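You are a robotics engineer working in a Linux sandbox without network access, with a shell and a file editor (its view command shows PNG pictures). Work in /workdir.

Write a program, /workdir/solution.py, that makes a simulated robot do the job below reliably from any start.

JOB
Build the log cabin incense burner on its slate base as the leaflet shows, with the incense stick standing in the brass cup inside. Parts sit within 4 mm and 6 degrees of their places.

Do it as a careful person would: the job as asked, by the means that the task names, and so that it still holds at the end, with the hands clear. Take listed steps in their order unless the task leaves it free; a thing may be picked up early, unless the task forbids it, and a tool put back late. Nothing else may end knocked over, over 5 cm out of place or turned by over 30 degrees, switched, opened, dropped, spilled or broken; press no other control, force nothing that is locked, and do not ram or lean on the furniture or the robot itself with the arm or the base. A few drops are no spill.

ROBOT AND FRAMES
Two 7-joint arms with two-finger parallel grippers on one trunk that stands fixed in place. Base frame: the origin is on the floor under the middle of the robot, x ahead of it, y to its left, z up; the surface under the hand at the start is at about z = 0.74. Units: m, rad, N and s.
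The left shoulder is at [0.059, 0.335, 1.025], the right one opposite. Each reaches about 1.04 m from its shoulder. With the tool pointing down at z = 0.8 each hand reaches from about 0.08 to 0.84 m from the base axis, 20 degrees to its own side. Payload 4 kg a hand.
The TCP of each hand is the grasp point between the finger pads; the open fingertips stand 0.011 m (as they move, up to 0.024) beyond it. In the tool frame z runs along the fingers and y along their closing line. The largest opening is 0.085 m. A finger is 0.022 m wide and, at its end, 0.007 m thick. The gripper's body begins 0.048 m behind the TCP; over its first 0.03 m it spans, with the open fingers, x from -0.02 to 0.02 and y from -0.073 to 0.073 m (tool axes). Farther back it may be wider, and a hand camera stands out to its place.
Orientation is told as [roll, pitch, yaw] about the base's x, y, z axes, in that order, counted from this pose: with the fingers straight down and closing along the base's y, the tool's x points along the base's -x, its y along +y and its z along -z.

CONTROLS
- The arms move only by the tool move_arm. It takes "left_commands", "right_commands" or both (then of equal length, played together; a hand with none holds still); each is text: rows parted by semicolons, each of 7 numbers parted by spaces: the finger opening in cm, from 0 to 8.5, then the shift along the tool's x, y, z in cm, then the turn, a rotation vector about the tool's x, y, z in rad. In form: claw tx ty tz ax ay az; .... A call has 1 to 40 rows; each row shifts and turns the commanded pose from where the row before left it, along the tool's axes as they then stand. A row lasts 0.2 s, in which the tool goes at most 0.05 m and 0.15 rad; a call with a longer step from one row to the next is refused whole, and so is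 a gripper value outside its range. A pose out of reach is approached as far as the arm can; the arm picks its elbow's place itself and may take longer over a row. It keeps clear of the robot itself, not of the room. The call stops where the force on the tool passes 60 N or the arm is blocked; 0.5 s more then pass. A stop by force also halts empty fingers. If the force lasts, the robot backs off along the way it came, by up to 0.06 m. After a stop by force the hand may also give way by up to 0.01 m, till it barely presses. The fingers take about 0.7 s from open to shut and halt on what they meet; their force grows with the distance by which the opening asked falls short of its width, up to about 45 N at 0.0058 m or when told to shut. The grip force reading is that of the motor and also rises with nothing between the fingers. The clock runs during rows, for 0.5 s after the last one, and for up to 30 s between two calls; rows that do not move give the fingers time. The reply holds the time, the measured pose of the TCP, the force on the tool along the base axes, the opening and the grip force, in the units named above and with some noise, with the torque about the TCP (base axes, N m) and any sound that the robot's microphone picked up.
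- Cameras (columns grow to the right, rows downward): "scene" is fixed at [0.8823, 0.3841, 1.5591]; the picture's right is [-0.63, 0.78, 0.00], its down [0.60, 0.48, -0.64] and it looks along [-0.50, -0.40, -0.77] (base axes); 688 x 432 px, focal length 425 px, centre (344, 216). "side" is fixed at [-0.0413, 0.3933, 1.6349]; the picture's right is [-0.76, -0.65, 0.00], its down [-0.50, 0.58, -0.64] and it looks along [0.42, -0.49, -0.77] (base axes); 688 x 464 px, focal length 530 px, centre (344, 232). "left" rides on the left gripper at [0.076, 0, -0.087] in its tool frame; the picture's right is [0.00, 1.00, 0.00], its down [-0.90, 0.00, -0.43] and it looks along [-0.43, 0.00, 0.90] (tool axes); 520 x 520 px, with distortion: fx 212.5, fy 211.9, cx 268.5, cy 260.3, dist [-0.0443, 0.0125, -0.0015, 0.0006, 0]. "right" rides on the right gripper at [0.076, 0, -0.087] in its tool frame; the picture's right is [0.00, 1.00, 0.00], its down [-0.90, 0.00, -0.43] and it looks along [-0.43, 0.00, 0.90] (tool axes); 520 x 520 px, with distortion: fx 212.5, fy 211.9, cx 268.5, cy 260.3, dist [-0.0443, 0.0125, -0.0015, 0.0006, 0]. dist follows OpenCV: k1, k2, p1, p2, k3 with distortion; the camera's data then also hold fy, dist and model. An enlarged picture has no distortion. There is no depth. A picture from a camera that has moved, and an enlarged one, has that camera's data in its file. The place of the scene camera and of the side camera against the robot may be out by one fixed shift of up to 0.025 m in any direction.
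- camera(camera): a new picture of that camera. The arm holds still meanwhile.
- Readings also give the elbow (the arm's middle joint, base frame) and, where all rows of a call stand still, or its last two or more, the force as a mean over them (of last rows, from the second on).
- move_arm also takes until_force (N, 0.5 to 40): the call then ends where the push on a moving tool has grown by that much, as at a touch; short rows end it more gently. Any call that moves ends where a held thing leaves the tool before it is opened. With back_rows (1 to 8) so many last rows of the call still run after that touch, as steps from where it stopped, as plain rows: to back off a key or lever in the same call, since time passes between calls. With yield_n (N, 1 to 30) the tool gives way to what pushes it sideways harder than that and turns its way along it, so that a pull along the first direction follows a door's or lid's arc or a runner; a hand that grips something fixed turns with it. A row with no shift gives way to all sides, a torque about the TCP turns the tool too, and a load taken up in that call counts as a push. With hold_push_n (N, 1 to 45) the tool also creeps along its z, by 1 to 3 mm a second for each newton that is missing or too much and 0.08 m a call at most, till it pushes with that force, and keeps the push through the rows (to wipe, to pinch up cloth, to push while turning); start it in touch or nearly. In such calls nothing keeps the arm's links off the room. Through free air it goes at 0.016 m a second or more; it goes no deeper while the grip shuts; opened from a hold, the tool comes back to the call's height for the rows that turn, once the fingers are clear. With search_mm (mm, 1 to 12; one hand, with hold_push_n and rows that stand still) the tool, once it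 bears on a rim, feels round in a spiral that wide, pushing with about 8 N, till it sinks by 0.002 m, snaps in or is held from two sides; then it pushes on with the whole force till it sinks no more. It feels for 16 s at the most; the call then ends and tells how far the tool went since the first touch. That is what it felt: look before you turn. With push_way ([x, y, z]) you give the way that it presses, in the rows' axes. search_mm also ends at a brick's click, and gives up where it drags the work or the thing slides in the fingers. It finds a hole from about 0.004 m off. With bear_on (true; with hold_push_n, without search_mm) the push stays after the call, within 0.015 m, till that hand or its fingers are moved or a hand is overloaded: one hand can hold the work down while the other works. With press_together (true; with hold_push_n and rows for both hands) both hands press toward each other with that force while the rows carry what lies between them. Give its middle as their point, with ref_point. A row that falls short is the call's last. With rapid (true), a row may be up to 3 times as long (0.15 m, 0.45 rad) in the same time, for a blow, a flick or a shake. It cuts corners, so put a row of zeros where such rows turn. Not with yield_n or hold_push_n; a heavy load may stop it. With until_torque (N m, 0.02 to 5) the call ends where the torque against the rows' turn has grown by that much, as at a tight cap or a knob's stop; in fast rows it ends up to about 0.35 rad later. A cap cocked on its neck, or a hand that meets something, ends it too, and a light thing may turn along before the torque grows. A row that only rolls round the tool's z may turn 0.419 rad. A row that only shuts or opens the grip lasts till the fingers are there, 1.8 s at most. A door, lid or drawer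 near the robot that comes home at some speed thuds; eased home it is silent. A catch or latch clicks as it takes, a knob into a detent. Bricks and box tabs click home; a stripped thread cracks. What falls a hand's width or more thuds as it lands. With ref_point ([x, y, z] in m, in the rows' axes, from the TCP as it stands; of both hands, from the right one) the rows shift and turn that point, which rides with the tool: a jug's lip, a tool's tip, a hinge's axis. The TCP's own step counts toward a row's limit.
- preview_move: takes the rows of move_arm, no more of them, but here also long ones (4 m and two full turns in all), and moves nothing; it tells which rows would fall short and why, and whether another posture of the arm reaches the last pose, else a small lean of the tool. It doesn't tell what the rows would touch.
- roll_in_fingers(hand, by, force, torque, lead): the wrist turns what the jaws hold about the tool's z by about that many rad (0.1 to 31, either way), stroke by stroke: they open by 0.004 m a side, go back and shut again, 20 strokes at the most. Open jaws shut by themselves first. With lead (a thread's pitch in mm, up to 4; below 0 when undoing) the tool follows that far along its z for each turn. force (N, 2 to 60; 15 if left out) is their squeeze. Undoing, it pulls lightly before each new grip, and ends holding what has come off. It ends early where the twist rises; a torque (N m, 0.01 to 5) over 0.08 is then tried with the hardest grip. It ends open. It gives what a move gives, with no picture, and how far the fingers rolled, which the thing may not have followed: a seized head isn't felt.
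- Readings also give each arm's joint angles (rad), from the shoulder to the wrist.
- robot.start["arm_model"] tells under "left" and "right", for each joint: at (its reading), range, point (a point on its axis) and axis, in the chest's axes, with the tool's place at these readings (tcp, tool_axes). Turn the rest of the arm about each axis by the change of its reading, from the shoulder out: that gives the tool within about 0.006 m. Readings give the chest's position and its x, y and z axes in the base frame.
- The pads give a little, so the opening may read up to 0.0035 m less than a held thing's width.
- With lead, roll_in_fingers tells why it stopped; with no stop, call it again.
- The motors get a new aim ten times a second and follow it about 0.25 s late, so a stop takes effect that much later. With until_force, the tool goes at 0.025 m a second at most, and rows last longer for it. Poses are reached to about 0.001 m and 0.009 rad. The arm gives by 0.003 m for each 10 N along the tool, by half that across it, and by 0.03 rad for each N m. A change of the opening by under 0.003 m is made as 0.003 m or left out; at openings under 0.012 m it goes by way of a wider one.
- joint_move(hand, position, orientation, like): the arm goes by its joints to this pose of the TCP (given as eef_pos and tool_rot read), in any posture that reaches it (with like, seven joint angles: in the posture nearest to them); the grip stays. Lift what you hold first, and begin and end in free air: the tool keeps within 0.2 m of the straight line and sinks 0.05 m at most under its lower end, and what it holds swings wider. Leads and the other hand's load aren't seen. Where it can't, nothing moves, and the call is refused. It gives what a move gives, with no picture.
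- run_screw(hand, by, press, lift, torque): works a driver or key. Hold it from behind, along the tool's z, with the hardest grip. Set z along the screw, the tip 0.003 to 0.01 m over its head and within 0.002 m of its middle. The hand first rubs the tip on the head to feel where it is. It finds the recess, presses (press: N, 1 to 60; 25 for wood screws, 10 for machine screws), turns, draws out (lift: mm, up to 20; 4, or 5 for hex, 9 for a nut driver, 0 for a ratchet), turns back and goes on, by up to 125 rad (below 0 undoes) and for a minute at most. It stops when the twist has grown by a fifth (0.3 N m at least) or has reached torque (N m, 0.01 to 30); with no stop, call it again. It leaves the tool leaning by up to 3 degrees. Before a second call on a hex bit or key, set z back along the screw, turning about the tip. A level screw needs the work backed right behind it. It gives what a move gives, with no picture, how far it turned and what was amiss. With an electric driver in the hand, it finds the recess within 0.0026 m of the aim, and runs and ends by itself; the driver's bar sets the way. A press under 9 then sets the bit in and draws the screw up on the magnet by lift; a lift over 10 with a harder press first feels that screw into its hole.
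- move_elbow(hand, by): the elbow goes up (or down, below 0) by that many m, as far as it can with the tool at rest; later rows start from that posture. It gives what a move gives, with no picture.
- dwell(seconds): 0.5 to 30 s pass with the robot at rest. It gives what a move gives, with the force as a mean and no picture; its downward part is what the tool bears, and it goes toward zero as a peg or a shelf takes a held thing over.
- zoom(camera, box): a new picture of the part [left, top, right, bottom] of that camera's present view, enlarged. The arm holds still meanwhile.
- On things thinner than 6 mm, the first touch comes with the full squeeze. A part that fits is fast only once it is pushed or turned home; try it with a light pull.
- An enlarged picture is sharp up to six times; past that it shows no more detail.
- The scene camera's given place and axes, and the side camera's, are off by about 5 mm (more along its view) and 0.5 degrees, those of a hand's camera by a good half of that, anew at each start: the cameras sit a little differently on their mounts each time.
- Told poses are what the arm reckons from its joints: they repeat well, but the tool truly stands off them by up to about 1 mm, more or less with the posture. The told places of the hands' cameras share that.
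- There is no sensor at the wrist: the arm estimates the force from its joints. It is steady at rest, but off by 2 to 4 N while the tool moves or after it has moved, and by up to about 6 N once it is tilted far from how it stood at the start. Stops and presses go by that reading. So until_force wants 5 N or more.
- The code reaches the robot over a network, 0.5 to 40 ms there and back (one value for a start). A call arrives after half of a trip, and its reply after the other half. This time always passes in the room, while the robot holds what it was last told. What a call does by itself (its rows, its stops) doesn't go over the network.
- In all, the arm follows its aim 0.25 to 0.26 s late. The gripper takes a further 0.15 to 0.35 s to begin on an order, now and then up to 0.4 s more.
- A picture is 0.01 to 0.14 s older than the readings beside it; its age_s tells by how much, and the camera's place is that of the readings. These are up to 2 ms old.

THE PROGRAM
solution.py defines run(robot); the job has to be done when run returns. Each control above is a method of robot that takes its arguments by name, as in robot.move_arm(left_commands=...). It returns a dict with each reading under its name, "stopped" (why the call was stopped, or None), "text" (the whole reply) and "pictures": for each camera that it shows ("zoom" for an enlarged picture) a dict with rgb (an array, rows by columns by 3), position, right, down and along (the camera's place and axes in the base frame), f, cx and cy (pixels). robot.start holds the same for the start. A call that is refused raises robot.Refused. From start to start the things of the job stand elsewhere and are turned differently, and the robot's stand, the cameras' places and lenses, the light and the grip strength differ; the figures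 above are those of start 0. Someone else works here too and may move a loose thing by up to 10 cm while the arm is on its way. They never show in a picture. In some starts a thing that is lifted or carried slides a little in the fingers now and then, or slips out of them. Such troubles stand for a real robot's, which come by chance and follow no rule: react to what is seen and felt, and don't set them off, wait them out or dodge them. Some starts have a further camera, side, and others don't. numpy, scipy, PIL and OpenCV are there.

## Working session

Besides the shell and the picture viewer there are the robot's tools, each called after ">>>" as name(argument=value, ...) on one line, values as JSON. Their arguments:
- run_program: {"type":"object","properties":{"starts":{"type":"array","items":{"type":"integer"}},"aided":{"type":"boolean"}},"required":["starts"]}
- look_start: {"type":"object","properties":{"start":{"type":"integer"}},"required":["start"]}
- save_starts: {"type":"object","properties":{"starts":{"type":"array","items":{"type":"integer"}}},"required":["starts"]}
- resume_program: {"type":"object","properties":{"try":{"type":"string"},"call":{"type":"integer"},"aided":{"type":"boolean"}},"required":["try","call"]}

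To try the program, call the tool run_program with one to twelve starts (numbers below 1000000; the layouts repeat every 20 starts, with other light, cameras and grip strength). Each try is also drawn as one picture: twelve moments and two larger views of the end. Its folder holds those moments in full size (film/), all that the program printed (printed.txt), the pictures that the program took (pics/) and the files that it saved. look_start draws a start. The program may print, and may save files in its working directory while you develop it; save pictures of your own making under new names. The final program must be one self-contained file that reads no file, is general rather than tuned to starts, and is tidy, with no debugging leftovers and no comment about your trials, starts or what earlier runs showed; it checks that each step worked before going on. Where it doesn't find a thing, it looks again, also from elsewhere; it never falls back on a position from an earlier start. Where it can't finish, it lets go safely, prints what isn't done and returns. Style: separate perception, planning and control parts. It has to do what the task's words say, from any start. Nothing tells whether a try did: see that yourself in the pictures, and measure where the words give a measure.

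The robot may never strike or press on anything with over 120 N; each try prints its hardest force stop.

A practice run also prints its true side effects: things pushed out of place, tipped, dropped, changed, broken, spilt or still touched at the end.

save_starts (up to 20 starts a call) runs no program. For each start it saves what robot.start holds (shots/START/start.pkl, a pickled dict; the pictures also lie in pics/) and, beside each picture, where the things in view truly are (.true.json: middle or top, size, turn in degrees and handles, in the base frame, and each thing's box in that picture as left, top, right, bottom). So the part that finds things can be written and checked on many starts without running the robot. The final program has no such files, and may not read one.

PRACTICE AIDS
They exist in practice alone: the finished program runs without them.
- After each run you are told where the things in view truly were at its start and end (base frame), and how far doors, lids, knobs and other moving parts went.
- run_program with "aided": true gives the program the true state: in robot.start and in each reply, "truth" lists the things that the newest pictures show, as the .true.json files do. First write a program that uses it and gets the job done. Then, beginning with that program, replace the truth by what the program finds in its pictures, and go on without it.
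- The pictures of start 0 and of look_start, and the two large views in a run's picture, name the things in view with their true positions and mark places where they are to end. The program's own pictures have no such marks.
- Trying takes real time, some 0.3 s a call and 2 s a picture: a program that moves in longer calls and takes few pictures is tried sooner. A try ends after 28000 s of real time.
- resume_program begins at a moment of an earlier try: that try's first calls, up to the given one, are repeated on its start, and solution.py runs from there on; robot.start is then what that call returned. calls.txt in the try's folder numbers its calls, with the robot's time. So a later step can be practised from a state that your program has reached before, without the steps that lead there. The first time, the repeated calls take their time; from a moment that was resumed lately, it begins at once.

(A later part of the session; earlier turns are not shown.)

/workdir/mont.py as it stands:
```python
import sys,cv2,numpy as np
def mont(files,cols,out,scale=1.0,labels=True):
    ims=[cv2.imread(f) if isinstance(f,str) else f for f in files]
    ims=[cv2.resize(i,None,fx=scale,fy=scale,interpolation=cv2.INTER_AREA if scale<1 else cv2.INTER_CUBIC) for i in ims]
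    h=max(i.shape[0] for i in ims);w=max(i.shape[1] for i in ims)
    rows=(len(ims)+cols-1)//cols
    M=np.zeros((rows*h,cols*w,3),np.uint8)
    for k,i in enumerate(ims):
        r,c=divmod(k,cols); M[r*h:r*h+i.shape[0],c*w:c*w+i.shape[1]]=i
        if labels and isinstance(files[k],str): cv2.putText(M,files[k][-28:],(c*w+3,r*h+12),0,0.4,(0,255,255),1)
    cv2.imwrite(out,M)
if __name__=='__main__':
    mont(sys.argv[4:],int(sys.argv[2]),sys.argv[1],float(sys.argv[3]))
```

```bash
cd /workdir && cat src/70_control.py src/75_lookout.py
```

```text
# ---------------------------------------------------------------------------
# Control: the arms with their grippers and cameras
# ---------------------------------------------------------------------------

WIDE_OPEN = 0.085
MOST_ROWS = 40
ROW_SHIFT, ROW_TURN = 0.049, 0.147


class Trouble(Exception):
    """A step did not go as planned; things round `spot` may not be as believed."""

    def __init__(self, what, spot):
        super().__init__(what)
        self.spot = np.array(spot[:2])


class Stuck(Exception):
    """The job cannot be finished."""


def tool_reading(reply, side):
    rotation = Rotation.from_euler("xyz", reply[f"{side}_tool_rot"]).as_matrix()
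    return pose(reply[f"{side}_eef_pos"], rotation @ FINGERS_DOWN)


class Arm:
    """One arm: where its tool is, what it holds, and the poses at which it came to grief."""

    def __init__(self, robot, side):
        self.robot, self.side = robot, side
        self.sign = 1 if side == "left" else -1
        self.reach = Reach(robot.start, side)
        self.opening = WIDE_OPEN
        self.load = None
        self.parked = True
        self.setbacks = []
        self.eye = Eye(robot.start["pictures"][side], tool_reading(robot.start, side))
        self.read(robot.start)

    def read(self, reply):
        def reading(name):
            return reply[f"{self.side}_{name}"]
        self.told = tool_reading(reply, self.side)
        self.tool = shifted(self.told, self.eye.offset)
        self.gap, self.squeeze = reading("finger_gap"), reading("grasp_force")
        self.force = np.array(reading("ft_force"))
        self.twist = self.reach.twist_sign * reading("joint angles")[6]
        self.stopped = reply["stopped"]

    def finds(self):
        """The hand and its load as things that stand in the room."""
        load = [Find(self.load.kind, self.tool @ self.load.held)] if self.load else []
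        return [Find(hand_kind(round(self.gap / MM)), self.tool), *load]

    def rows(self, path):
        rows, last, pace = [], self.tool, 0.5 if self.load else 1.0
        for T in path:
            count = int(max(distance(last, T) / ROW_SHIFT, angle(last, T) / ROW_TURN) / pace) + 1
            poses = [between(last, T, k / count) for k in range(count + 1)]
            for a, b in itertools.pairwise(poses):
                step = inverse(a) @ b
                rows.append(np.r_[100 * step[:3, 3], turn_vector(step[:3, :3])])
            last = T
        return rows

    def text(self, rows):
        return ";".join(" ".join(f"{v:.4f}" for v in (100 * self.opening, *row)) for row in rows)

    def send(self, rows, **options):
        try:
            self.read(self.robot.move_arm(**{f"{self.side}_commands": self.text(rows)}, **options))
        except self.robot.Refused as refusal:
            raise Trouble(f"a move was refused: {refusal}", self.tool[:3, 3]) from refusal
        if self.load and self.gap < self.load.width - 0.0042:
            kind, self.load = self.load.kind, None
            raise Trouble(f"the {kind.name} slipped out of the fingers", self.tool[:3, 3])

    def move(self, path, settle=0, **options):
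        """Follows the poses; tells whether the tool got to the last one."""
        for first in range(0, len(path), MOST_ROWS):
            leg = path[first:first + MOST_ROWS]
            rows = self.rows(leg) + [np.zeros(6)] * settle
            for row in range(0, len(rows), MOST_ROWS):
                self.send(rows[row:row + MOST_ROWS], **options)
                if self.stopped:
                    return False
            if distance(self.tool, leg[-1]) > 0.012 or angle(self.tool, leg[-1]) > 0.06:
                return False
        return True

    def go(self, path, **options):
        """Follows the poses, or raises Trouble."""
        if not self.move(path, **options):
            self.setbacks.append(path[-1])
            raise Trouble(f"the {self.side} hand did not get to where it was sent", self.tool[:3, 3])

    def set_fingers(self, opening):
        self.opening = opening
        self.send([np.zeros(6)])

    def grasp(self, load):
        self.set_fingers(max(load.width - 0.006, 0.0))
        if abs(self.gap - load.width) > 0.004:
            self.set_fingers(min(max(self.gap, load.width) + RELEASE_ROOM, WIDE_OPEN))
            raise Trouble(f"the fingers did not take the {load.kind.name}", self.tool[:3, 3])
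        self.load = load

    def release(self):
        load, self.load = self.load, None
        self.set_fingers(load.width + RELEASE_ROOM)

    def back_off(self, settle=0):
        self.move([self.reach.pulled_in(backed(self.tool, rise)) for rise in (0.015, 0.04, 0.07)], settle=settle)

    def look(self, points=None, margin=0.0):
        """A picture of the points with this much room round them; without points, the whole view."""
        lens = self.eye.lens
        size = min(lens["rgb"].shape[:2])
        middle, half = np.full(2, size / 2), size / 2
        if points is not None:
            local = apply(inverse(self.tool @ self.eye.mount), points)
            depth = np.maximum(local[:, 2:], 0.02)
            flat = np.vstack([(local[:, :2] + s * margin) / depth for s in (-1, 1)])
            flat *= 1 + lens["dist"][0] * np.minimum((flat ** 2).sum(1, keepdims=True), 1.5)
            pixels = np.clip(flat * lens["f"] + [lens["cx"], lens["cy"]], 0, size)
            half = np.clip(np.ptp(pixels, axis=0).max() / 2, size / 10, size / 2)
            middle = np.clip((pixels.min(0) + pixels.max(0)) / 2, half, size - half)
        corner, side = (middle - half).astype(int).tolist(), int(2 * half)
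        data = self.robot.zoom(camera=self.side, box=[*corner, corner[0] + side, corner[1] + side])["pictures"]["zoom"]
        self.eye.compare(data, self.told)
        picture = Picture(data, self.eye, self.gap)
        self.tool = picture.tool
        return picture


class Crew:
    """Both arms: one works while the other waits at its side of the table."""

    def __init__(self, robot, scene):
        self.scene = scene
        self.arms = [Arm(robot, "right"), Arm(robot, "left")]
        self.arms[1].parked = False

    def other(self, arm):
        return self.arms[arm is self.arms[0]]

    def travel(self, arm, goal, settle=2):
        path = route(arm, goal, cloud_of(self.scene.finds() + self.other(arm).finds()))
        if path is None:
            arm.setbacks.append(goal)
            raise Trouble(f"the {arm.side} hand has no clear way", goal[:3, 3])
        arm.go(path, settle=settle)

    def park(self, arm):
        self.travel(arm, view_pose(arm, (0.42, 0.63 * arm.sign), 0.4, np.clip(arm.twist, -1.2, 1.2)), settle=0)
        arm.parked = True

    def use(self, arm):
        other = self.other(arm)
        if not other.parked and not other.load:
            self.park(other)
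        arm.parked = False
        return arm

    def arm_for(self, spot):
        return self.use(min(self.arms, key=lambda arm: -arm.sign * spot[1] + 0.12 * arm.parked))


# ---------------------------------------------------------------------------
# Looking: keeps the scene up to date with the hands' cameras
# ---------------------------------------------------------------------------

SURVEY_HEIGHT, REVIEW_HEIGHT, CLOSE_HEIGHT = 0.43, 0.31, 0.24
REVIEW_REACH = 0.26
SURE, LIKELY, DOUBTFUL = 0.8, 0.55, 0.3
CABIN_DOUBT = np.array([0.01, 0.01, 0.0008, 0.002, 0.002, 0.1])
ASKEW = np.array([0.003, 0.003, 0.0012, 0.03, 0.03, 0.06])
LOOSE_IN_HAND = np.array([0.008, 0.0006, 0.008, 0.02, 0.2, 0.02])
SUNK_IN_HAND = np.array([0.001, 0.0004, 0.008, 0.006, 0.012, 0.01])
FAST_IN_HAND = np.array([0.001, 0.0004, 0.0007, 0.006, 0.012, 0.01])
SLIDES = [(x, 0, z, 0, a, 0) for x, z, a in ((0.014, 0, 0), (-0.014, 0, 0), (0, 0.01, 0), (0, 0, 0.2), (0, 0, -0.2))]


def fit_with_retries(picture, kind, guess, others, frame, doubt, reaches, steps):
    """Fits a part; unless that is convincing, also from guesses moved by these steps in `frame`."""
    best = fit_shape([picture], kind.shape, guess, others, frame, doubt, reaches)
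    for step in steps if best.score < 0.87 else ():
        moved = frame @ nudged(np.eye(4), np.array(step, float)) @ inverse(frame) @ guess
        fit = fit_shape([picture], kind.shape, moved, others, frame, doubt, reaches)
        if fit.score > best.score + 0.08:
            best = fit
    return best


class Lookout:
    def __init__(self, crew, scene):
        self.crew, self.scene = crew, scene

    def view(self, arm, spot, height, twist=0.0, lean=0.0, points=None):
        """A picture from over a spot, or from as near to there as the hand gets."""
        arm.opening = WIDE_OPEN
        try:
            self.crew.travel(arm, view_pose(arm, spot, height, twist, lean))
        except Trouble:
            arm.back_off(settle=2)
        return arm.look(points, 0.025)

    def calibrate(self, arm):
        """Finds the base, and from several views of it the error of the camera's mount."""
        twist = np.sign(arm.twist)
        for x, y in ((0.45, 0.08), (0.55, -0.02), (0.45, 0.25), (0.45, 0.08)):
            first = self.view(arm, (x, y * arm.sign), SURVEY_HEIGHT, 1.8 * twist)
            arm.eye.white, arm.eye.error = table_colour(first), np.zeros(6)
            for base in search([first], Volume([first], WORK_AREA), [BASE]):
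                self.scene.base = base.pose
                corners = apply(base.pose, BASE.hull.points)
                close = [self.view(arm, base.pose[:2, 3], CLOSE_HEIGHT, share * twist, lean, corners)
                         for share, lean in ((1.9, 0.0), (-1.5, 0.0), (0.0, 0.3))]
                fit = fit_shape([first, *close], BASE.shape, base.pose, eye=arm.eye, reaches=(14, 7, 3, 1.5, 1.2))
                if fit.score > SURE:
                    self.scene.base = fit.pose
                    return first
        raise Stuck("the slate base was not found")

    def survey(self):
        """Finds the table's edges and all that stands on it."""
        scene, pictures = self.scene, []
        for arm in self.crew.arms:
            self.crew.use(arm)
            pictures.append(self.calibrate(arm))
            pictures += [self.view(arm, (x, y * arm.sign), SURVEY_HEIGHT, lean=lean)
                         for x, y, lean in ((0.68, 0.1, 0.25), (0.68, 0.4, 0.2), (0.44, 0.42, 0.0))]
        leaflet = search(pictures, Volume(pictures, WORK_AREA), [LEAFLET], scene.finds())
        scene.table = Volume(pictures, WORK_AREA, leaflet).table_outline()
        for arm in self.crew.arms:
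            arm.eye.table = scene.table
        scene.loose = leaflet + search(pictures, Volume(pictures, WORK_AREA, leaflet), PARTS, scene.finds() + leaflet)

    def look_over(self, spot=None):
        """Looks closely round a spot, and then all over the table as long as a part is missing."""
        spots = [np.array(p) for p in itertools.product((0.38, 0.62), (0, 0.26, -0.26, 0.5, -0.5))]
        if spot is not None:
            self.review(spot)
            spots.sort(key=lambda other: np.linalg.norm(other - spot))
        for other in spots:
            if self.scene.missing():
                self.review(other)

    def review(self, spot):
        """Makes sure of everything near a spot, from four sides."""
        scene, arm = self.scene, self.crew.arm_for(spot)
        out = unit(spot - arm.reach.shoulder[:2])
        pictures = [self.view(arm, spot + ahead * out + aside * out[::-1] * [-1, 1], REVIEW_HEIGHT)
                    for ahead, aside in ((-0.04, 0.0), (0.05, 0.12), (0.14, 0.0), (0.05, -0.12))]
        area = np.array([spot - REVIEW_REACH, spot + REVIEW_REACH])

        def near(T):
            return np.linalg.norm(T[:2, 3] - spot) < REVIEW_REACH - 0.04

        doubted = []
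        if near(scene.base):
            self.find_cabin(pictures, area)
            for slot in scene.exposed():
                scene.built.remove(slot)
                doubted.append(Find(slot.kind, scene.base @ slot.place, rest=None))
        doubted += [find for find in scene.loose if find.kind in PARTS and near(find.pose)]
        for find in doubted:
            scene.remove(find)
        believed, moved = scene.finds() + doubted, []
        for find in doubted:
            if unmoved(pictures, find, [other for other in believed if other is not find]):
                scene.add(find)
            else:
                moved.append(find)
        for kind in scene.missing():
            while kind in scene.missing():
                guesses = search_stray(pictures, kind, scene.finds(), area)
                if not guesses or guesses[0].score < DOUBTFUL or not self.inspect(guesses[0], LIKELY):
                    break
        for find in moved:
            if find.kind in scene.missing() and not any(clash(find, other) for other in scene.finds()):
                self.inspect(find, 0.4)

    def find_cabin(self, pictures, area):
        scene = self.scene

        def fitted(guess):
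            return fit_shape(best_views(pictures, BASE, guess, 4), scene.cabin(), guess, reaches=(10, 4, 2))

        fit = fitted(scene.base)
        if fit.score < LIKELY:
            fit = max([fit, *map(fitted, Volume(pictures, area).matches(BASE, 8))], key=lambda fit: fit.score)
        if fit.score > DOUBTFUL:
            scene.base = fit.pose

    def inspect(self, guess, least):
        """Looks for a part from close by and from three sides, and notes it if it shows this well."""
        scene, kind = self.scene, guess.kind
        spot = apply(guess.pose, kind.solid.middle)[:2]
        arm, corners = self.crew.arm_for(spot), apply(guess.pose, kind.hull.points)
        bearing = np.arctan2(*(spot - arm.reach.shoulder[:2])[::-1])
        twist = wrap(2 * (bearing - np.arctan2(guess.pose[1, 0], guess.pose[0, 0]))) / 2 if kind in LOGS else 0.0
        ahead, aside = turn((bearing - twist) * UP)[:2, :2].T
        pictures = [self.view(arm, spot + 0.04 * ahead + shift * aside, CLOSE_HEIGHT, twist, points=corners)
                    for shift in (0.15, 0.0, -0.15)]
        area = spot + np.array([[-1], [1]]) * (kind.solid.radius + 0.04)
        guesses = [guess, *search_stray(pictures, kind, scene.finds(), area)[:3]]
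        find = explain(pictures, kind, [guess.pose for guess in guesses], scene.finds(), scene.places(kind))
        if find.score > least:
            scene.add(find)
        return find.score > least

    def sight(self, arm, part, others):
        """A part as the arm's camera sees it now; None if it does not lie about as believed."""
        kind = part.kind
        picture = arm.look(apply(part.pose, kind.hull.points), 0.02)
        frame = pose(apply(part.pose, kind.solid.middle))
        steps = [np.r_[shift * part.pose[:3, 0], 0, 0, 0] for shift in both(0.015)] if kind in LOGS else ()
        fit = fit_with_retries(picture, kind, part.pose, solids(others), frame,
                               ASKEW if part.rest is None else ON_TABLE, (7, 3, 1.2), steps)
        seen = part._replace(pose=fit.pose)
        same = angle(fit.pose, part.pose) < 0.5 and length_credit([picture], seen, others)
        return seen if same and fit.score > min(0.6, 0.75 * part.score) else None

    def sight_load(self, arm):
        """Sees where the part sits in the hand: as before, sunk a little, or moved anyhow between the
        pads, whichever is the least change that fits. Tells whether it was made out."""
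        kind, others = arm.load.kind, solids(self.scene.finds() + self.crew.other(arm).finds()[:1])
        picture = arm.look(apply(arm.tool @ arm.load.held, kind.hull.points), 0.015)
        tool = arm.tool
        believed = tool @ arm.load.held
        down = unit(tool[2, 1] * tool[:3, 1] - UP)
        frame = pose(tool[:3, 3], np.c_[np.cross(tool[:3, 1], down), tool[:3, 1], down])
        fits = [fit_shape([picture], kind.shape, believed, others, frame, FAST_IN_HAND, (2.5, 1.2)),
                fit_shape([picture], kind.shape, believed, others, frame, SUNK_IN_HAND, (8, 3, 1.2)),
                fit_with_retries(picture, kind, believed, others, frame, LOOSE_IN_HAND, (8, 3, 1.2), SLIDES)]
        fit = fits[np.argmax([fit.score - penalty for fit, penalty in zip(fits, (0.0, 0.02, 0.05))])]
        if fit.score > DOUBTFUL:
            arm.load = arm.load._replace(held=inverse(tool) @ fit.pose)
        return fit.score > DOUBTFUL

    def sight_cabin(self, arm, others=()):
        """Sees where the cabin stands, as far as it shows; gives the picture."""
        scene = self.scene
        picture = arm.look(apply(scene.base, BASE.hull.points), 0.03)
        load = [(arm.load.kind.solid, arm.tool @ arm.load.held)] if arm.load else []
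        fit = fit_shape([picture], scene.cabin(), scene.base, [*solids(scene.loose), *load, *others],
                        doubt=CABIN_DOUBT, reaches=(6, 2.5, 1.2))
        if fit.seen > 40 and fit.score < 0.45:
            raise Trouble("the cabin is not where it was", scene.base[:3, 3])
        if fit.score > LIKELY and fit.doubt[:2].max() < 0.5 * MM:
            scene.base = fit.pose
        return picture

    def sits(self, picture, slot):
        """Whether a built part shows in its slot; one that is hidden passes."""
        kind, place = slot.kind, self.scene.base @ slot.place
        others = [find for find in self.scene.finds() if find.kind is not kind or distance(find.pose, place) > MM]
        if refit([picture], kind, place, others, SEAT_PLAY, (2,)).seen < 10:
            return True
        best = explain([picture], kind, [place], others, [place])
        return best.score > 0.45 and kind.mismatch(best.pose, place) < SEATED
```

```bash
cd /workdir && cat src/80_job.py; cat x_trace.py x_drop.py devtail.py; head -c 1500 x_resume.py; cat t39.py
```

```text
# ---------------------------------------------------------------------------
# The job
# ---------------------------------------------------------------------------

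TOUCH = 8.0
MOST_SETBACKS = 22


class Builder:
    def __init__(self, robot):
        self.scene = Scene()
        self.crew = Crew(robot, self.scene)
        self.lookout = Lookout(self.crew, self.scene)

    def pick(self, plan):
        """Takes a part, looking at it twice on the way down; gives the arm."""
        scene, arm, part, grip = self.scene, self.crew.use(plan.arm), plan.part, plan.grip
        arm.opening = plan.opening
        self.crew.travel(arm, backed(part.pose @ grip.take, 0.06))
        others = scene.finds([part]) + self.crew.other(arm).finds()[:1]

        def sight(believed):
            seen = self.lookout.sight(arm, believed, others)
            if seen is None:
                scene.remove(plan.part)
                arm.setbacks.append(believed.pose @ grip.take)
                raise Trouble(f"the {believed.kind.name} is not where it was", believed.pose[:3, 3])
            return seen

        part = sight(part)
        top = apply(part.pose, part.kind.hull.points)[:, 2].max() - TABLE_TOP
        rise = top + 0.008 - lowest(hand_solid(round(plan.opening / MM)), part.pose @ grip.take)
        arm.go([backed(part.pose @ grip.take, rise)], settle=2)
        take = sight(part).pose @ grip.take
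        scene.remove(plan.part)
        arm.go([backed(take, rise - 0.004), take], until_force=TOUCH)
        arm.grasp(grip.load)
        if not self.lookout.sight_load(arm):
            arm.release()
            arm.setbacks.append(take)
            raise Trouble(f"the {part.kind.name} does not sit in the fingers as it should", take[:3, 3])
        return arm

    def aim(self, arm, slots):
        """Looks at the load and the cabin, and plans how to bring them together."""
        if not self.lookout.sight_load(arm):
            arm.send([np.zeros(6)])
            raise Trouble(f"the {arm.load.kind.name} has shifted in the fingers", arm.tool[:3, 3])
        self.lookout.sight_cabin(arm)
        return self.seat_for(arm, slots)

    def seat_for(self, arm, slots):
        seat = plan_seat(self.scene, arm, arm.load, slots, self.scene.cloud(), GRAZING)
        if np.isinf(seat.cost):
            raise Trouble(f"the {arm.load.kind.name} cannot be put in as it is held", arm.tool[:3, 3])
        return seat

    def put_in(self, arm, slots):
        """Brings the load to one of the slots, lets it down and checks that it sits."""
        scene, kind = self.scene, arm.load.kind

        def tool_at(offset):
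            return scene.base @ shifted(seat.place, offset) @ inverse(arm.load.held)

        seat = self.seat_for(arm, slots)
        slot = seat.slot
        self.crew.travel(arm, tool_at(slot.entry + 0.02 * UP))
        seat = self.aim(arm, [slot])
        arm.go([tool_at(slot.entry + 0.01 * UP), tool_at(slot.entry)], settle=2)
        for push in (TOUCH, TOUCH, 1.6 * TOUCH):
            seat = self.aim(arm, [slot])
            home = tool_at(-0.0005 * UP)
            arm.move([tool_at((slot.entry[2] - 0.003) * UP), home], until_force=push, settle=1)
            if distance(arm.tool, home) < 0.0035:
                break
            arm.go([backed(arm.tool, 0.004), tool_at(slot.entry)], settle=2)
        else:
            arm.setbacks.append(home)
            raise Trouble(f"the {kind.name} does not go into its place", home[:3, 3])
        arm.release()
        arm.back_off(settle=2)
        picture = self.lookout.sight_cabin(arm, [(kind.solid, scene.base @ slot.place)])
        scene.built.append(slot)
        if not self.lookout.sits(picture, slot):
            raise Trouble(f"the {kind.name} may not sit right", home[:3, 3])

    def put_down(self, arm):
        """Sets the load down on a free place of the table; gives how it should lie there."""
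        kind = self.crew.use(arm).load.kind
        landing = plan_landing(self.scene, arm, arm.load)
        if landing is None:
            raise Stuck(f"there is no place to put the {kind.name} down")
        self.crew.travel(arm, landing.pose @ inverse(arm.load.held))
        sure = self.lookout.sight_load(arm)
        down = landing.pose @ inverse(arm.load.held)
        arm.go([shifted(down, (0.012 if sure else 0.04) * UP)])
        arm.move([shifted(down, -0.002 * UP)], until_force=6.0)
        arm.release()
        arm.back_off()
        return landing

    def hand_over(self, giver):
        """Lets the other hand take the load from its top; gives the arm that holds it then."""
        taker, kind = self.crew.other(giver), giver.load.kind
        plan = plan_handover(giver, taker, giver.load, self.scene.cloud())
        if np.isinf(plan.cost):
            return giver
        self.crew.travel(giver, plan.pose @ inverse(giver.load.held), settle=0)
        giver.go([plan.pose @ inverse(giver.load.held)], settle=2)
        if not self.lookout.sight_load(giver):
            return giver
        part = Find(kind, giver.tool @ giver.load.held, rest=None)
        self.pick(Pick(taker, part, plan.grip, plan.grip.load.width + GRASP_ROOM, plan.cost))
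        giver.release()
        giver.back_off()
        return taker

    def push(self, plan):
        """Pushes a part along the table; gives how it should lie then."""
        arm = self.crew.use(plan.arm)
        arm.opening = 0.0
        self.crew.travel(arm, plan.start, settle=0)
        arm.go([shifted(plan.start, 0.04 * UP)], settle=2)
        self.scene.remove(plan.part)
        arm.go([plan.start], until_force=TOUCH)
        arm.move([shifted(plan.start, plan.shift)], until_force=1.5 * TOUCH)
        arm.move([shifted(arm.tool, -0.006 * unit(plan.shift))])
        arm.back_off()
        return plan.part._replace(pose=shifted(plan.part.pose, plan.shift))

    def fetch(self, parts, slots):
        """Moves one of the parts straight into one of the slots; tells whether there was a way."""
        scene, cloud = self.scene, self.scene.cloud(parts)
        plan = plan_pick(scene, self.crew.arms, parts, upright_grips(slots[0].kind),
                         lambda arm, load: plan_seat(scene, arm, load, slots, cloud).cost)
        if plan is None:
            return False
        if plan.part.kind is ROOF:
            self.look_before_roofing(plan, slots[0])
        self.put_in(self.pick(plan), slots)
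        return True

    def look_before_roofing(self, plan, slot):
        """The roof will hide the cabin, so that is measured beforehand, from the same pose."""
        scene, arm = self.scene, self.crew.use(plan.arm)
        seat = plan_seat(scene, arm, plan.grip.load, [slot], scene.cloud([plan.part]))
        arm.opening = WIDE_OPEN
        self.crew.travel(arm, scene.base @ shifted(seat.place, 0.03 * UP) @ inverse(plan.grip.load.held))
        self.lookout.sight_cabin(arm)

    def rearrange(self, parts):
        """Sets one of the parts upright on a free place. Failing that, it is laid down in another way or,
        if the fingers have no room to take it, pushed clear. Gives how it should lie then."""
        scene, arms = self.scene, self.crew.arms
        kind, cloud = parts[0].kind, scene.cloud(parts)

        def in_one_go(arm, load):
            return lie_cost(load, [0])

        def by_both_hands(arm, load):
            return plan_handover(arm, self.crew.other(arm), load, cloud).cost

        def anyhow(arm, load):
            return lie_cost(load, range(1, len(kind.rests)))

        plan = (plan_pick(scene, arms, parts, any_grips(kind), in_one_go)
                or plan_pick(scene, arms, parts, giving_grips(kind), by_both_hands, tolerance=2.5)
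                or plan_pick(scene, arms, parts, any_grips(kind), anyhow))
        if plan:
            arm = self.pick(plan)
            return self.put_down(arm if upright_lies(arm.load) else self.hand_over(arm))
        plan = plan_push(scene, arms, parts)
        if plan:
            return self.push(plan)
        raise Stuck(f"there is no way to take the {kind.name}")

    def advance(self, slots):
        """Takes the next step towards filling the slots; gives a spot that needs a new look, if any."""
        scene, kind = self.scene, slots[0].kind
        if not scene.loose_of(kind):
            self.lookout.look_over()
        parts = scene.in_the_way()[:1] or scene.loose_of(kind)
        if not parts:
            raise Stuck(f"the {kind.name} was not found")
        if parts[0].kind is kind and self.fetch(parts, slots):
            last_chance = all(slot.kind is ROOF for slot in scene.open_slots())
            return scene.base[:2, 3] if last_chance else None
        moved = self.rearrange(parts)
        return None if self.lookout.inspect(moved, LIKELY) else moved.pose[:2, 3]

    def take_stock(self, spot):
        """Frees the hands and looks at what may have changed round a spot."""
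        for arm in sorted(self.crew.arms, key=lambda arm: arm.load is not None):
            if arm.load:
                self.lookout.inspect(self.put_down(arm), LIKELY)
            elif not arm.parked:
                arm.back_off()
        self.lookout.look_over(spot)

    def build(self):
        self.lookout.survey()
        self.lookout.look_over()
        spot = None
        for _ in range(len(SLOTS) + MOST_SETBACKS):
            try:
                if spot is not None:
                    self.take_stock(spot)
                slots = self.scene.open_slots()
                if not slots:
                    return
                spot = self.advance(slots)
            except Trouble as trouble:
                print(f"{trouble}; looking again")
                spot = trouble.spot
        raise Stuck("too much has gone wrong")

    def finish(self):
        """Sets down what is still held, and takes the hands clear."""
        for arm in self.crew.arms:
            with contextlib.suppress(Trouble, Stuck):
                if arm.load:
                    self.put_down(arm)
            with contextlib.suppress(Trouble):
                if arm.load:
                    arm.move([shifted(arm.tool, (TABLE_TOP - arm.tool[2, 3]) * UP)], until_force=6.0)
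                    arm.release()
                    arm.back_off()
            with contextlib.suppress(Trouble):
                if not arm.parked:
                    self.crew.park(arm)


def run(robot):
    builder = Builder(robot)
    try:
        builder.build()
    except (Stuck, Trouble) as reason:
        print(f"stopped: {reason}")
    builder.finish()
    left = [slot.kind.name for slot in SLOTS if slot not in builder.scene.built]
    print(f"not done: {', '.join(left)}" if left else "the cabin is built")
import traceback
TRACE = open('trace.txt', 'w')
def say(*a): TRACE.write('%6.1f #%d ' % (LOG.now, len(LOG.log) - 1) + ' '.join(str(x) for x in a) + '\n'); TRACE.flush()
def v(a, k=1000, n=1): return '[' + ' '.join('%.*f' % (n, x * k) for x in np.ravel(a)) + ']'
KN = {id(k.solid): k.name for k in (BASE, LEAFLET, *PARTS)}
def fs(f): return 'none' if f is None else '%s %.2f %s r%s%s;' % (f.kind.name, f.score, v(apply(f.pose, f.kind.solid.middle), n=0), f.rest, '' if f.rest == 0 else ' up' + v(f.pose[2, :3], 1, 2))
QUIET = 0
def traced(owner, name, before=None, after=None, quiet=False):
    old = owner[name] if isinstance(owner, dict) else getattr(owner, name)
    def new(*a, **k):
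        global QUIET
        if before: before(*a, **k)
        QUIET += quiet; t = time.process_time()
        try: r = old(*a, **k)
        finally: QUIET -= quiet
        if after: after(r, time.process_time() - t, *a, **k)
        return r
    if isinstance(owner, dict): owner[name] = new
    else: setattr(owner, name, new)
G = globals()
def _fit(f, dt, pictures, shape, guess, others=(), frame=None, doubt=None, reaches=None, eye=None):
    if QUIET or 'step' in sys._getframe(2).f_locals and f.score < 0.8 or reaches == (2,): return
    F = (pose() if frame is None else frame)[:3, :3]; c = shape[0][0].middle
    say('   fit', sys._getframe(2).f_code.co_name[:12], KN.get(id(shape[0][0])), 's%.2f n%.0f' % (f.score, f.seen), 'd', v(F.T @ (apply(f.pose, c) - apply(guess, c))), v(F.T @ turn_vector(f.pose[:3, :3] @ guess[:3, :3].T), 57.3), *(['eye', v(eye.error)] if eye else []))
import sys
traced(G, 'fit_shape', after=_fit)
traced(G, 'search', quiet=True, after=lambda r, dt, *a, **k: say('search %.0fs' % dt, *map(fs, r)))
traced(G, 'search_stray', quiet=True, after=lambda r, dt, p, kind, *a: say('   stray %.0fs' % dt, kind.name, '->', fs(r[0] if r else None)))
def _unmoved(r, dt, p, find, others): r or say('   MOVED', fs(find))
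traced(G, 'unmoved', quiet=True, after=_unmoved)
def nearest(kind, T):
    c = apply(T, kind.solid.middle); ts = [t for t in LOG.truth or [] if t['name'].split()[-1] == kind.name.split()[-1]]
    t = min(ts, key=lambda t: np.linalg.norm(np.array(t['centre']) - c), default=None)
    return t and '%s %s y%s t%s' % (t['name'].split()[0], v(t['centre'], n=0), t.get('yaw'), t.get('tilt'))
traced(Lookout, 'inspect', after=lambda r, dt, s, g, least: say('INSPECT %.0fs' % dt, r, fs(LAST[0]), 'TRUE', nearest(g.kind, LAST[0].pose)))
LAST = [None]
traced(Builder, 'hand_over', before=lambda s, g: say('HANDOVER from', g.side), after=lambda r, dt, s, g: say('handed to', r.side, v(r.tool[:3, 3], n=0), v(r.tool[:3, 2], 1, 2)))
traced(G, 'explain', quiet=True, after=lambda r, dt, *a: (LAST.__setitem__(0, r), QUIET or say('   explain', fs(r))))
MOST_SETBACKS = 9
traced(G, 'plan_pick', after=lambda p, dt, sc, arms, parts, grips, on, **k: say('PICK %.0fs' % dt, *((p.arm.side, fs(p.part), 'of %d' % len(grips), 'z', v((p.part.pose @ p.grip.take)[:3, 2], 1, 2), 'open %.0f cost %.1f' % (p.opening * 1000, p.cost)) if p else ['none', len(grips)])))
traced(G, 'plan_landing', after=lambda r, dt, *a: say('LANDING %.0fs' % dt, fs(r)))
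def truths(spot): return ['%s %s y%s t%s' % (t['name'].split()[0] + t['name'].split()[-1], v(t['centre'], n=0), t.get('yaw'), t.get('tilt')) for t in LOG.truth or [] if np.hypot(*(np.array(t['centre'][:2]) - spot)) < 0.25 and (t.get('tilt') or t['name'] == WATCH)]
WATCH = None
traced(Lookout, 'review', before=lambda s, spot: say('REVIEW', v(spot, n=0)), after=lambda r, dt, s, spot: say('reviewed %.0fs' % dt, 'built', len(s.scene.built), 'missing', [k.name for k in s.scene.missing()], *[fs(f) for f in s.scene.loose if f.rest != 0]))
def _move(ok, dt, self, path, *a, **k):
    if not ok or 'until_force' in k or distance(self.tool, path[-1]) > 0.004:
        say('  move', self.side, ok, (self.stopped or '')[:90], 'left', v(path[-1][:3, 3] - self.tool[:3, 3]), '%.1fdeg' % np.degrees(angle(self.tool, path[-1])), 'F', v(self.force, 1), 'gap %.1f sq %.0f' % (self.gap * 1000, self.squeeze))
traced(Arm, 'move', after=_move)
GRASPED = [0, 0]
def _grasp(r, dt, self, load): GRASPED[:] = LOG.now, GRASPED[1] + 1; say('  grasp #%d gap %.1f sq %.0f' % (GRASPED[1], self.gap * 1000, self.squeeze))
traced(Arm, 'grasp', after=_grasp)
def _trouble(self, what, spot):
    last = LOG.log[-1][2]
    say('TROUBLE', what, v(spot, n=0), '%.1fs after grasp' % (LOG.now - GRASPED[0]), [l[:70] for l in last.get('text', '').split('\n') if 'stop' in l or 'sound' in l or 'hear' in l])
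traced(Trouble, '__init__', before=_trouble)
_main = main
def main(robot):
    try: _main(robot)
    except Exception: say(traceback.format_exc()); print(traceback.format_exc()[-400:])
traced(G, 'plan_push', after=lambda p, dt, *a: say('PUSH', p and (p.arm.side, fs(p.part), v(p.shift, n=0))))
# dev only: lets go of parts during the carry, to practise the recovery
MOST_SETBACKS = 24
_rng = np.random.default_rng()
_todo = set(_rng.choice(14, 5, replace=False).tolist()); _armed = [None]
def _put_before(self, arm, slots):
    n = len(self.scene.built); _armed[0] = _rng.choice(['travel', 'travel', 'travel', 'approach']) if n in _todo else None; _todo.discard(n)
traced(Builder, 'put_in', before=_put_before)
_send = Arm.send
def send(self, rows, **options):
    if self.load and _armed[0] == 'approach': _armed[0] = 'now'
    elif self.load and _armed[0]:
        moving = len(rows) - 2; k = int(_rng.integers(int(0.55 * moving), moving + 1)) if _armed[0] == 'travel' else 1
        _armed[0] = None; kind = self.load.kind; shut = self.opening; k = max(k, 1)
        text = self.text(rows[:k]); self.opening = self.load.width + 0.012
        text += ';' + self.text((rows[k:k + 3] + [np.zeros(6)])[:40 - k]); self.opening = shut
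        self.read(self.robot.move_arm(**{f"{self.side}_commands": text}))
        say('DROP', kind.name, 'row', k, 'of', moving, 'at', v(self.tool[:3, 3], n=0))
        rows = [np.zeros(6)]
    return _send(self, rows, **options)
Arm.send = send


# ---- development wrapper ----
import pickle, time, json
class Logged:
    def __init__(self, robot):
        self._r = robot; self.Refused = robot.Refused; self.start = robot.start; self.log = []; self.truth = robot.start.get('truth')
        self.add('start', {}, robot.start); self.t0 = time.time(); self.now = 0
    def add(self, name, kw, r):
        c = dict(r); c['pictures'] = {k: {**p, 'rgb': cv2.imencode('.png', np.asarray(p['rgb']), [cv2.IMWRITE_PNG_COMPRESSION, 1])[1]} for k, p in r.get('pictures', {}).items()}
        self.log.append((name, kw, c))
        if r.get('truth') is not None: self.truth = r['truth']
        self.now = r.get('time_s', getattr(self, 'now', 0))
    def __getattr__(self, name):
        def call(**kw):
            r = getattr(self._r, name)(**kw); self.add(name, kw, r); return r
        return call
def run(robot):
    global LOG
    LOG = Logged(robot)
    try: main(LOG)
    finally:
        pickle.dump(LOG.log, open('log.pkl', 'wb')); print('END t=%.0f real=%.0f cpu=%.0f calls=%d' % (LOG.now, time.time() - LOG.t0, time.process_time(), len(LOG.log) - 1))

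import base64, zlib
_ALL = pickle.loads(zlib.decompress(base64.b64decode("eJzs2wd0VcX+AGo6oqiAvYLlKhYwdMSrQ9ODIthBpQYIJBgIhiCgongVEY2ViPXa9VqwKwJy2VgRUURAEFB6lW5B7G+fcxJEEa//Jeutt976vpWVnD0ze/bMb8/sln2GlruzTKVSKUOKaiaaXtuuZ1LNeKGwYv+CvH79snoUtS0sV5A1qKDownfLlCpVkNMnq0v/JjUyamfsmpvVs6BLVlbPLv3y4pQOGbXr16vb6Pg4q06DevWOr1GndkbjRvU7pYsV5OXldsnPK0iVy0gWin/Vin9n1CsukfzJy++e9ZsS8a/i7IH5Of2T1eRfOmBHRXrm9O2Vld+lV2a/VPsaN6iTTu+Vn9m/X0nlcevSqb3zcvoW1Mjs2ys3K9n6ZFvq1E9WVy/VsIapHtSve2KqQ40appbi3tWt3aBe3eINZuV2yxuYakydxhmpgvXqNU6v1rjTrvk5vbJ/F59GjdKV121Yp24qQI0aNygp+NsIZdQtCU/x37ol5XYcp3T+nwequI7tI5XO+F2oMoqTt49VgxMbJGtsUD/Zvjq16zZOB6hOOjXVuQYNUuGq37jR1lhsjVfddLfqJ4vUqV2vcaM4Xt2zs/oX1IhjlVOQk9e3eJeke5+KVd36DUsKZQ5KtaNDna2jKKN+uoPHp6OXXKxT0unjt41CnNqpU1FhhfRALkqUKlZYedvhXNQpng5h/osd2p/yTMNEeOvBC+47ueJ7ibAp66cb5437Jqtw99+M6lTxkpp+/RBljyyY0Puq70uKl+y6HRQv+ZBVWHW7If8/V9nzd1OgKBFenXLI3ksnzCys8vtZEOeNuyfp3uItbbt/U1uKCkfvUueo1YMTYWa9lES0rOY3b97a8ZhE2Pz5CQc+OHFgIrw7/LgylU8fnwjfDjt07DlrhiWalms2olHrd5/MKtxmfqRDOfno109Y2252Inzy8PuTrq2WF1czd9/k+nFsfjNR0sUXFO5z5t1dKiai6a8Nrd/nnXi9TSVV7/Hb6ZIu37Vbmxmbnvpxa8QTUXHK1vJ/OfbVtp9G/3OdKr+fVttEv+p2M2ubQVdt+/mVjv/SXU/u9+icXRNhcddkxycnoq+LexY2x+kn93ssERaVfNiyetCsn74ak2hadnmy9JlZhbttM+HSEfowWd3Jlyaiz8OV627P7h/Xkwxs4+vjCP125qXKDy3p5NYPYWOPN7c0euWReOf+OgmTZVPVbywZ8k0aLllzcItavwYnlV2SurXcb7K3D21Juayswl365XQvGJAfbyt5ViqXHFipT7tsbW/hvn0H9Ok3uHaX7nn5WbX7DMgtyMnMz88cXFRYuUt+Vve8vv0L8gd0LygaWVRYPlWyqLBi3x7pIiOLWpcaVtSidLei4UXnFtVsXbp12WFF2XUKy/coGNwvK7lKmZ6Ni0bckM4tW1j6nfrom dev import *
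class R: start=pickle.load(open('shots/15/start.pkl','rb'))
arms=[Arm(R,'right'),Arm(R,'left')]; sc=Scene(); T=true_finds(all_true(15)); sc.base=[t for t in T if t.kind is BASE][0].pose; sc.table=np.array([[.205,-.6],[.93,.69]])
mk=lambda k,x,y,yaw,r=0: Find(k,pose((x,y,.74))@about('z',yaw)@k.rests[r],1,r)
rest=[t for t in T if t.kind not in(BASE,LONG_LOG,SHORT_LOG)]
for parts,others in (([mk(LONG_LOG,.255,.228,-91,1),mk(LONG_LOG,.224,.229,89)],[]),([mk(LONG_LOG,.3,.2,90),mk(LONG_LOG,.326,.22,90)],[]),([mk(STICK,.404,-.06,90,1)],[]),([mk(SHORT_LOG,.398,-.07,89)],[])):
    sc.loose=rest+parts+others; t=time.time(); p=plan_push(sc,arms,parts)
    print('%.1fs'%(time.time()-t),p and (p.arm.side,np.round(p.part.pose[:3,3],3),np.round(p.start[:3,3],3),np.round(p.start[:3,0],2),np.round(p.shift,3)))
    if p:
        new=p.part._replace(pose=shifted(p.part.pose,p.shift)); sc.remove(p.part); sc.loose.append(new); parts=sc.loose_of(new.kind)
        q=plan_pick(sc,arms,parts,upright_grips(new.kind),lambda a,l:0); print('  then upright',q and q.cost)
```

```bash
cd /workdir && export OMP_NUM_THREADS=1 && cat dev.py && ls runs | tail -12 && tail -20 runs/020_start31/trace.txt | cut -c1-260; cat src/52_strays.py | head -140
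```

```text
import glob,pickle,sys,json,time
exec(''.join(open(f).read() for f in sorted(glob.glob('/workdir/src/*.py'))))
from mont import mont
def bgr(rgb): return cv2.cvtColor(np.ascontiguousarray(rgb).astype(np.uint8),cv2.COLOR_RGB2BGR)
TN={'slate base':BASE,'incense stick':STICK,'short notched log':SHORT_LOG,'long notched log':LONG_LOG,'cabin gable':GABLE,'cabin doorway':DOORWAY,'cabin roof':ROOF,'stone chimney':CHIMNEY,'log cabin leaflet':LEAFLET}
def true_finds(things):
    return [Find(TN[t['name']],pose(t['centre'])@about('z',t['yaw'])@pose(-TN[t['name']].solid.middle),1) for t in things if t['name'] in TN]
def pose_err(kind,A,B):
    return min((distance(A@S@pose(kind.solid.middle),B@pose(kind.solid.middle))*1000+(0 if kind is STICK else angle(A@S,B)*57.3),distance(A@S@pose(kind.solid.middle),B@pose(kind.solid.middle))*1000,0 if kind is STICK else angle(A@S,B)*57.3) for S in kind.symmetries)[1:]
def toolof(r,s): return pose(r[s+'_eef_pos'],Rotation.from_euler('xyz',r[s+'_tool_rot']).as_matrix()@np.diag([-1.,1,-1]))
def log_pictures(L):
    st=L[0][2]; eyes={s:Eye(st['pictures'][s],toolof(st,s)) for s in('left','right')}; out=[]; last=st
    for n,k,r in L:
        if 'time_s' in r: last=r
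        if n=='zoom' and k['camera'] in eyes:
            p=Picture(r['pictures']['zoom'],eyes[k['camera']],last[k['camera']+'_finger_gap']); p.side=k['camera']; p.truth=r.get('truth'); p.t=last['time_s']; out.append(p)
    return eyes,out
def draw(p,bodies,col=(0,255,255)):
    im=bgr(p.rgb).copy()
    for b in bodies:
        try: px=outline(p,[b],[o for o in bodies if o is not b],900)[1]
        except Exception as e: continue
        for u,v in px: cv2.circle(im,(int(u),int(v)),0,col,-1)
    return im
def all_true(i):
    seen={}
    for f in sorted(glob.glob(f'/workdir/shots/{i}/pics/*.true.json')):
        for t in json.load(open(f))['things']: seen[(t['name'],tuple(t['centre']))]=t
    return list(seen.values())
def load_log(run,last=None):
    L=pickle.load(open(glob.glob(f'/workdir/runs/{run}*/log.pkl')[0] if not run.endswith('pkl') else run,'rb'))[:last]
    for _,_,r in L:
        for p in r['pictures'].values(): p['rgb']=cv2.imdecode(p['rgb'],1)
    return L
np.set_printoptions(linewidth=200,suppress=True)
def log_truth(L):
    seen={}
    for _,_,r in L:
        for t in r.get('truth') or []: seen[(t['name'],tuple(t['centre']))]=t
    return true_finds(seen.values())
def survey_log(run):
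    L=load_log(run); eyes,P=log_pictures(L); truth=log_truth(L)
    if run.startswith('008'): P=P[1::3]
    tb=[t for t in truth if t.kind is BASE][0].pose
    for s,e in eyes.items():
        mine=[p for p in P if p.side==s]; p=[q for q in mine if q.f<210][1 if run.startswith('007') else 0]
        g=np.dstack(np.meshgrid(np.arange(.4,.7,.005),np.arange(-.3,.3,.005),[0.74])).reshape(-1,3); px=p.project(g); px=px[p.holds(px)]
        e.white=table_colour(p.sample(px[None])[0])
        f=fit_shape(mine,BASE.shape,tb,eye=e,reaches=(12,6,3,1.5,1.2))
    return P,truth,Find(BASE,f.pose,1)
def colour_samples(p,bodies,rng,n=400):
    u,v=np.meshgrid(np.arange(0,520,4)+.5,np.arange(0,520,4)+.5); px=np.c_[u.ravel(),v.ravel()]; r=p.rays(px); o=p.camera[:3,3]
    d,_,m,w=cast_all(bodies,o,r); X=o+r*((0.74-o[2])/np.minimum(r[:,2],-1e-3))[:,None]
    m=np.where((w<0)&~((X[:,0]>.38)&(X[:,0]<.75)&(np.abs(X[:,1])<.45)),-1,m).reshape(u.shape); m[p.clear_of_hand[::4,::4]<.5]=-1
    out=[]
    for k in range(9):
        e=cv2.erode((m==k).astype(np.uint8),np.ones((3,3) if k not in(OLIVE,STONE,RED) or p.f>210 else (2,2)))>0
        c=p.rgb[::4,::4][e]
        if len(c): out.append((k,c[rng.permutation(len(c))[:n]],p.eye.white))
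    return out
def colour_report(data):
  for k,n in enumerate('TABLE WOOD SLATE GREEN RED OLIVE STONE BRASS BLACK PAPER'.split()):
    D=[(c,t) for kk,c,t in data if kk==k]
    if not D: continue
    f=np.vstack([np.log((c+6)/(t+6)) for c,t in D]);u=f[:,0]-f[:,1];v=f[:,2]-f[:,1];l=f.mean(1)
    odds=np.hstack([material_odds(c,t) for c,t in D]); print(n,len(f),np.round(odds.mean(1),2),end='\n   ')
    for a in np.arange(-2.4,0.6,0.3):
        s=(l>=a)&(l<a+0.3)
        if s.mean()>0.015: print('[%.2f %d%% u%.2f/%.3f v%.2f/%.3f]'%(a+.15,100*s.mean(),np.median(u[s]),1.48*np.median(np.abs(u[s]-np.median(u[s]))),np.median(v[s]),1.48*np.median(np.abs(v[s]-np.median(v[s])))),end=' ')
    print()
015_start0
016_start22
016_start25
016_start28
016_start31
016_start35
016_start39
017_start35
018_start35
019_start29
020_start31
mock
  98.8 #1 PICK 0s right incense stick 1.00 [427 -117 755] r0; of 240 z [0.00 0.00 -1.00] open 28 cost 0.6
 101.8 #3    fit fit_with_ret incense stick s0.00 n94 d [1.6 1.0 0.0] [0.0 -0.0 0.2]
 101.8 #3 TROUBLE the incense stick is not where it was [427 -117 740] 101.8s after grasp []
 103.1 #4 REVIEW [427 -117]
 111.1 #12    fit fitted slate base s0.96 n1170 d [0.2 0.0 0.3] [-0.0 0.0 0.0]
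 111.1 #12    stray 2s incense stick -> incense stick 0.82 [541 -95 758] rNone up[0.99 0.12 0.03];
 119.6 #18    stray 3s incense stick -> incense stick 0.90 [540 -94 763] rNone up[0.97 0.24 -0.01];
 119.6 #18    explain incense stick 0.83 [540 -94 763] rNone up[0.92 0.39 0.01];
 119.6 #18 INSPECT 4s True incense stick 0.83 [540 -94 763] rNone up[0.92 0.39 0.01]; TRUE incense [540 -93 763] y-11.0 t90
 119.6 #18 reviewed 7s built 0 missing [] incense stick 0.83 [540 -94 763] rNone up[0.92 0.39 0.01];
 119.6 #18 PICK 0s none 240
 119.6 #18 PICK 24s none 23040
 119.6 #18 PICK 10s none 7680
 119.6 #18 PICK 24s none 23040
 119.6 #18 PUSH None


# ---------------------------------------------------------------------------
# Perception: parts that have fallen and may lie anyhow
# ---------------------------------------------------------------------------

ANYHOW = np.array([0.02, 0.02, 0.01, 0.25, 0.25, 0.3])
SEAT_PLAY = np.array([0.0008, 0.0008, 0.0004, 0.003, 0.003, 0.02])
VIEW_PLAY = np.array([0.0015, 0.0015, 0.0004, 0.003, 0.003, 0.01])
STRAY_HEIGHT = 0.18


def surprise(picture, kind, known):
    """Two images: how much each pixel speaks for one more thing of this kind, and how far the known things are."""
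    depth, _, material, _ = picture.expect(solids(known), picture.grid)
    expected = cv2.dilate(picture.spread(np.isin(material, [*kind.solid.materials, FLOOR])), np.ones((4, 4)))
    odds = picture.materials(cv2.GaussianBlur(picture.rgb, (0, 0), 0.7))
    shows = odds[np.unique(kind.solid.materials)].sum(0)
    return shows * (1 - expected) - 1.5 * (odds.sum(0) - shows), picture.spread(np.minimum(depth, 9))


class Clues:
    """How well each spot over a part of the table agrees with one more thing of a kind being there."""

    def __init__(self, pictures, kind, known, area):
        self.kind = kind
        self.corner = np.r_[area[0], TABLE_TOP]
        axes = [np.arange(*ends, CELL) for ends in zip(self.corner, np.r_[area[1], TABLE_TOP + STRAY_HEIGHT])]
        grid = np.stack(np.meshgrid(*axes, indexing="ij"), -1).reshape(len(axes[0]), -1, 3)
        total, views = np.full(grid.shape[:2], -0.3), np.full(grid.shape[:2], 0.6)
        for picture in pictures:
            worth, depth = surprise(picture, kind, known)
            pixels = picture.project(grid)
            in_front = np.linalg.norm(grid - picture.camera[:3, 3], axis=2) < picture.sample(pixels, depth) + CELL
            seen = picture.holds(pixels) * in_front * picture.sample(pixels, picture.clear_of_hand)
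            total += seen * picture.sample(pixels, worth)
            views += seen
        self.worth = (total / views).reshape([len(axis) for axis in axes])
        self.random = np.random.default_rng(0)
        points = self.random.uniform(kind.solid.low, kind.solid.high, (6000, 3))
        self.probes = points[kind.solid.clearance(points) < -0.5 * MM][:90] - kind.solid.middle

    def scores(self, middles, rotations):
        cells = (middles[:, None] + self.probes @ rotations.transpose(0, 2, 1) - self.corner) / CELL
        return ndimage.map_coordinates(self.worth, cells.transpose(2, 0, 1), order=1, cval=-1.5).mean(1)

    def guesses(self, rest, tilt, most):
        """The likeliest poses that are tilted from this rest by about `tilt` at most."""
        hot = np.argwhere(self.worth > max(0.15, 0.35 * self.worth.max())) * CELL + self.corner
        if not len(hot):
            return []
        random, count = self.random, 4000
        rotations = (turn(random.uniform(-tilt, tilt, (count, 3)) * [1, 1, 0])
                     @ turn(random.uniform(-np.pi, np.pi, (count, 1)) * UP) @ rest[:3, :3])
        middles = random.choice(hot, count) - np.einsum("nij,nj->ni", rotations, random.choice(self.probes, count))
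        best = np.argsort(-self.scores(middles, rotations))[:70]
        middles, rotations = middles[best], rotations[best]
        scores = self.scores(middles, rotations)
        for size in np.geomspace(0.008, 0.0012, 120):
            steps = random.normal(0, size, (len(best), 6)) * (random.random((len(best), 6)) < 0.5)
            turns = steps[:, 3:] / self.kind.solid.radius * [tilt > 0, tilt > 0, 1]
            moved, turned = middles + steps[:, :3], turn(turns) @ rotations
            new = self.scores(moved, turned)
            better = new > scores
            middles[better], rotations[better], scores[better] = moved[better], turned[better], new[better]
        chosen = []
        for k in np.argsort(-scores):
            if len(chosen) == most or scores[k] < max(0.5 * scores.max(), 0.0):
                break
            T = pose(middles[k], rotations[k]) @ pose(-self.kind.solid.middle)
            if all(self.kind.mismatch(T, other) > 0.006 for other in chosen):
                chosen.append(T)
        return chosen


def resting(kind, T):
    """The poses near this one in which the part rests on the table, each with its rest's number."""
    middle = apply(T, kind.solid.middle)
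    for number, rest in enumerate(kind.rests):
        R = max(((T @ S @ inverse(rest))[:3, :3] for S in kind.symmetries), key=lambda R: R[2, 2])
        level = pose(TABLE_TOP * UP, turn(np.arctan2(R[1, 0] - R[0, 1], R[0, 0] + R[1, 1]) * UP)) @ rest
        off = middle - apply(level, kind.solid.middle)
        if R[2, 2] > 0.55 and abs(off[2]) < 0.015:
            yield number, shifted(level, off * [1, 1, 0])


def propped(find, known):
    """Whether a part in this pose stays above the table and touches something."""
    points = apply(find.pose, find.kind.skin)
    gaps = [other.kind.solid.clearance(apply(inverse(other.pose), points)).min() for other in known
            if distance(find.pose, other.pose) < 2 * (find.kind.solid.radius + other.kind.solid.radius)]
    return points[:, 2].min() > TABLE_TOP - 0.004 and min(gaps, default=1) < 0.005


def refit(pictures, kind, T, known, doubt=ANYHOW, reaches=(9, 4, 2)):
    frame = pose(apply(T, kind.solid.middle))
    return fit_shape(best_views(pictures, kind, T, 4), kind.shape, T, solids(known), frame, doubt, reaches)


def rolls(kind, T):
    """The pose and, for a log, those that look much the same."""
    return [T @ about("x", degrees) for degrees in ((0, 45, 90, -45) if kind in LOGS else (0,))]


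def explain(pictures, kind, guesses, known, places):
    """The likeliest find near one of these poses: seated in one of the places, resting on the table or, if
    that fits clearly better, propped up anyhow. Its score is zero if none of these can be."""
    finds, levels = [], []
    for T in (rolled for guess in guesses for rolled in rolls(kind, guess)):
        free = refit(pictures, kind, T, known, reaches=(6, 3, 1.5))
        askew = Find(kind, free.pose, free.score - 0.05 - 0.6 / np.sqrt(free.seen + 1), None)
        finds += [askew] if propped(askew, known) else []
        for number, level in resting(kind, T):
            if all(kind.mismatch(level, other) > 0.004 for other in levels):
                levels.append(level)
                fit = refit(pictures, kind, level, known, ON_TABLE, (8, 3, 1.5))
                finds.append(Find(kind, fit.pose, fit.score, number))
    finds = [find for find in finds if not any(clash(find, other) for other in known)]
    finds += [Find(kind, place, refit(pictures, kind, place, known, SEAT_PLAY, (2.5, 1.2)).score, None)
              for place in places if any(kind.mismatch(place, guess) < 0.025 for guess in guesses)]
    finds = [find._replace(score=find.score * length_credit(pictures, find, known)) for find in finds]
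    return max(finds, key=lambda find: find.score, default=Find(kind, guesses[0], 0.0))


def search_stray(pictures, kind, known, area):
    """Rough finds of one more part of this kind, however it lies; the best come first."""
    clues = Clues(pictures, kind, known, area)
    fits = [refit(pictures, kind, T, known) for rest in kind.rests for tilt in (0.0, 0.9)
            for T in clues.guesses(rest, tilt, 4)]
    finds = [Find(kind, fit.pose, fit.score * length_credit(pictures, Find(kind, fit.pose), known), None) for fit in fits]
    return sorted(finds, key=lambda find: -find.score)


def unmoved(pictures, find, others):
    """Whether most pictures that show a thing's place show it there; one that is hidden passes."""
    fits = [refit([picture], find.kind, find.pose, others, VIEW_PLAY, (3, 1.5)) for picture in pictures]
    seen = sum(fit.seen for fit in fits)
    return seen < 10 or sum(fit.score * fit.seen for fit in fits) / seen > 0.72
```

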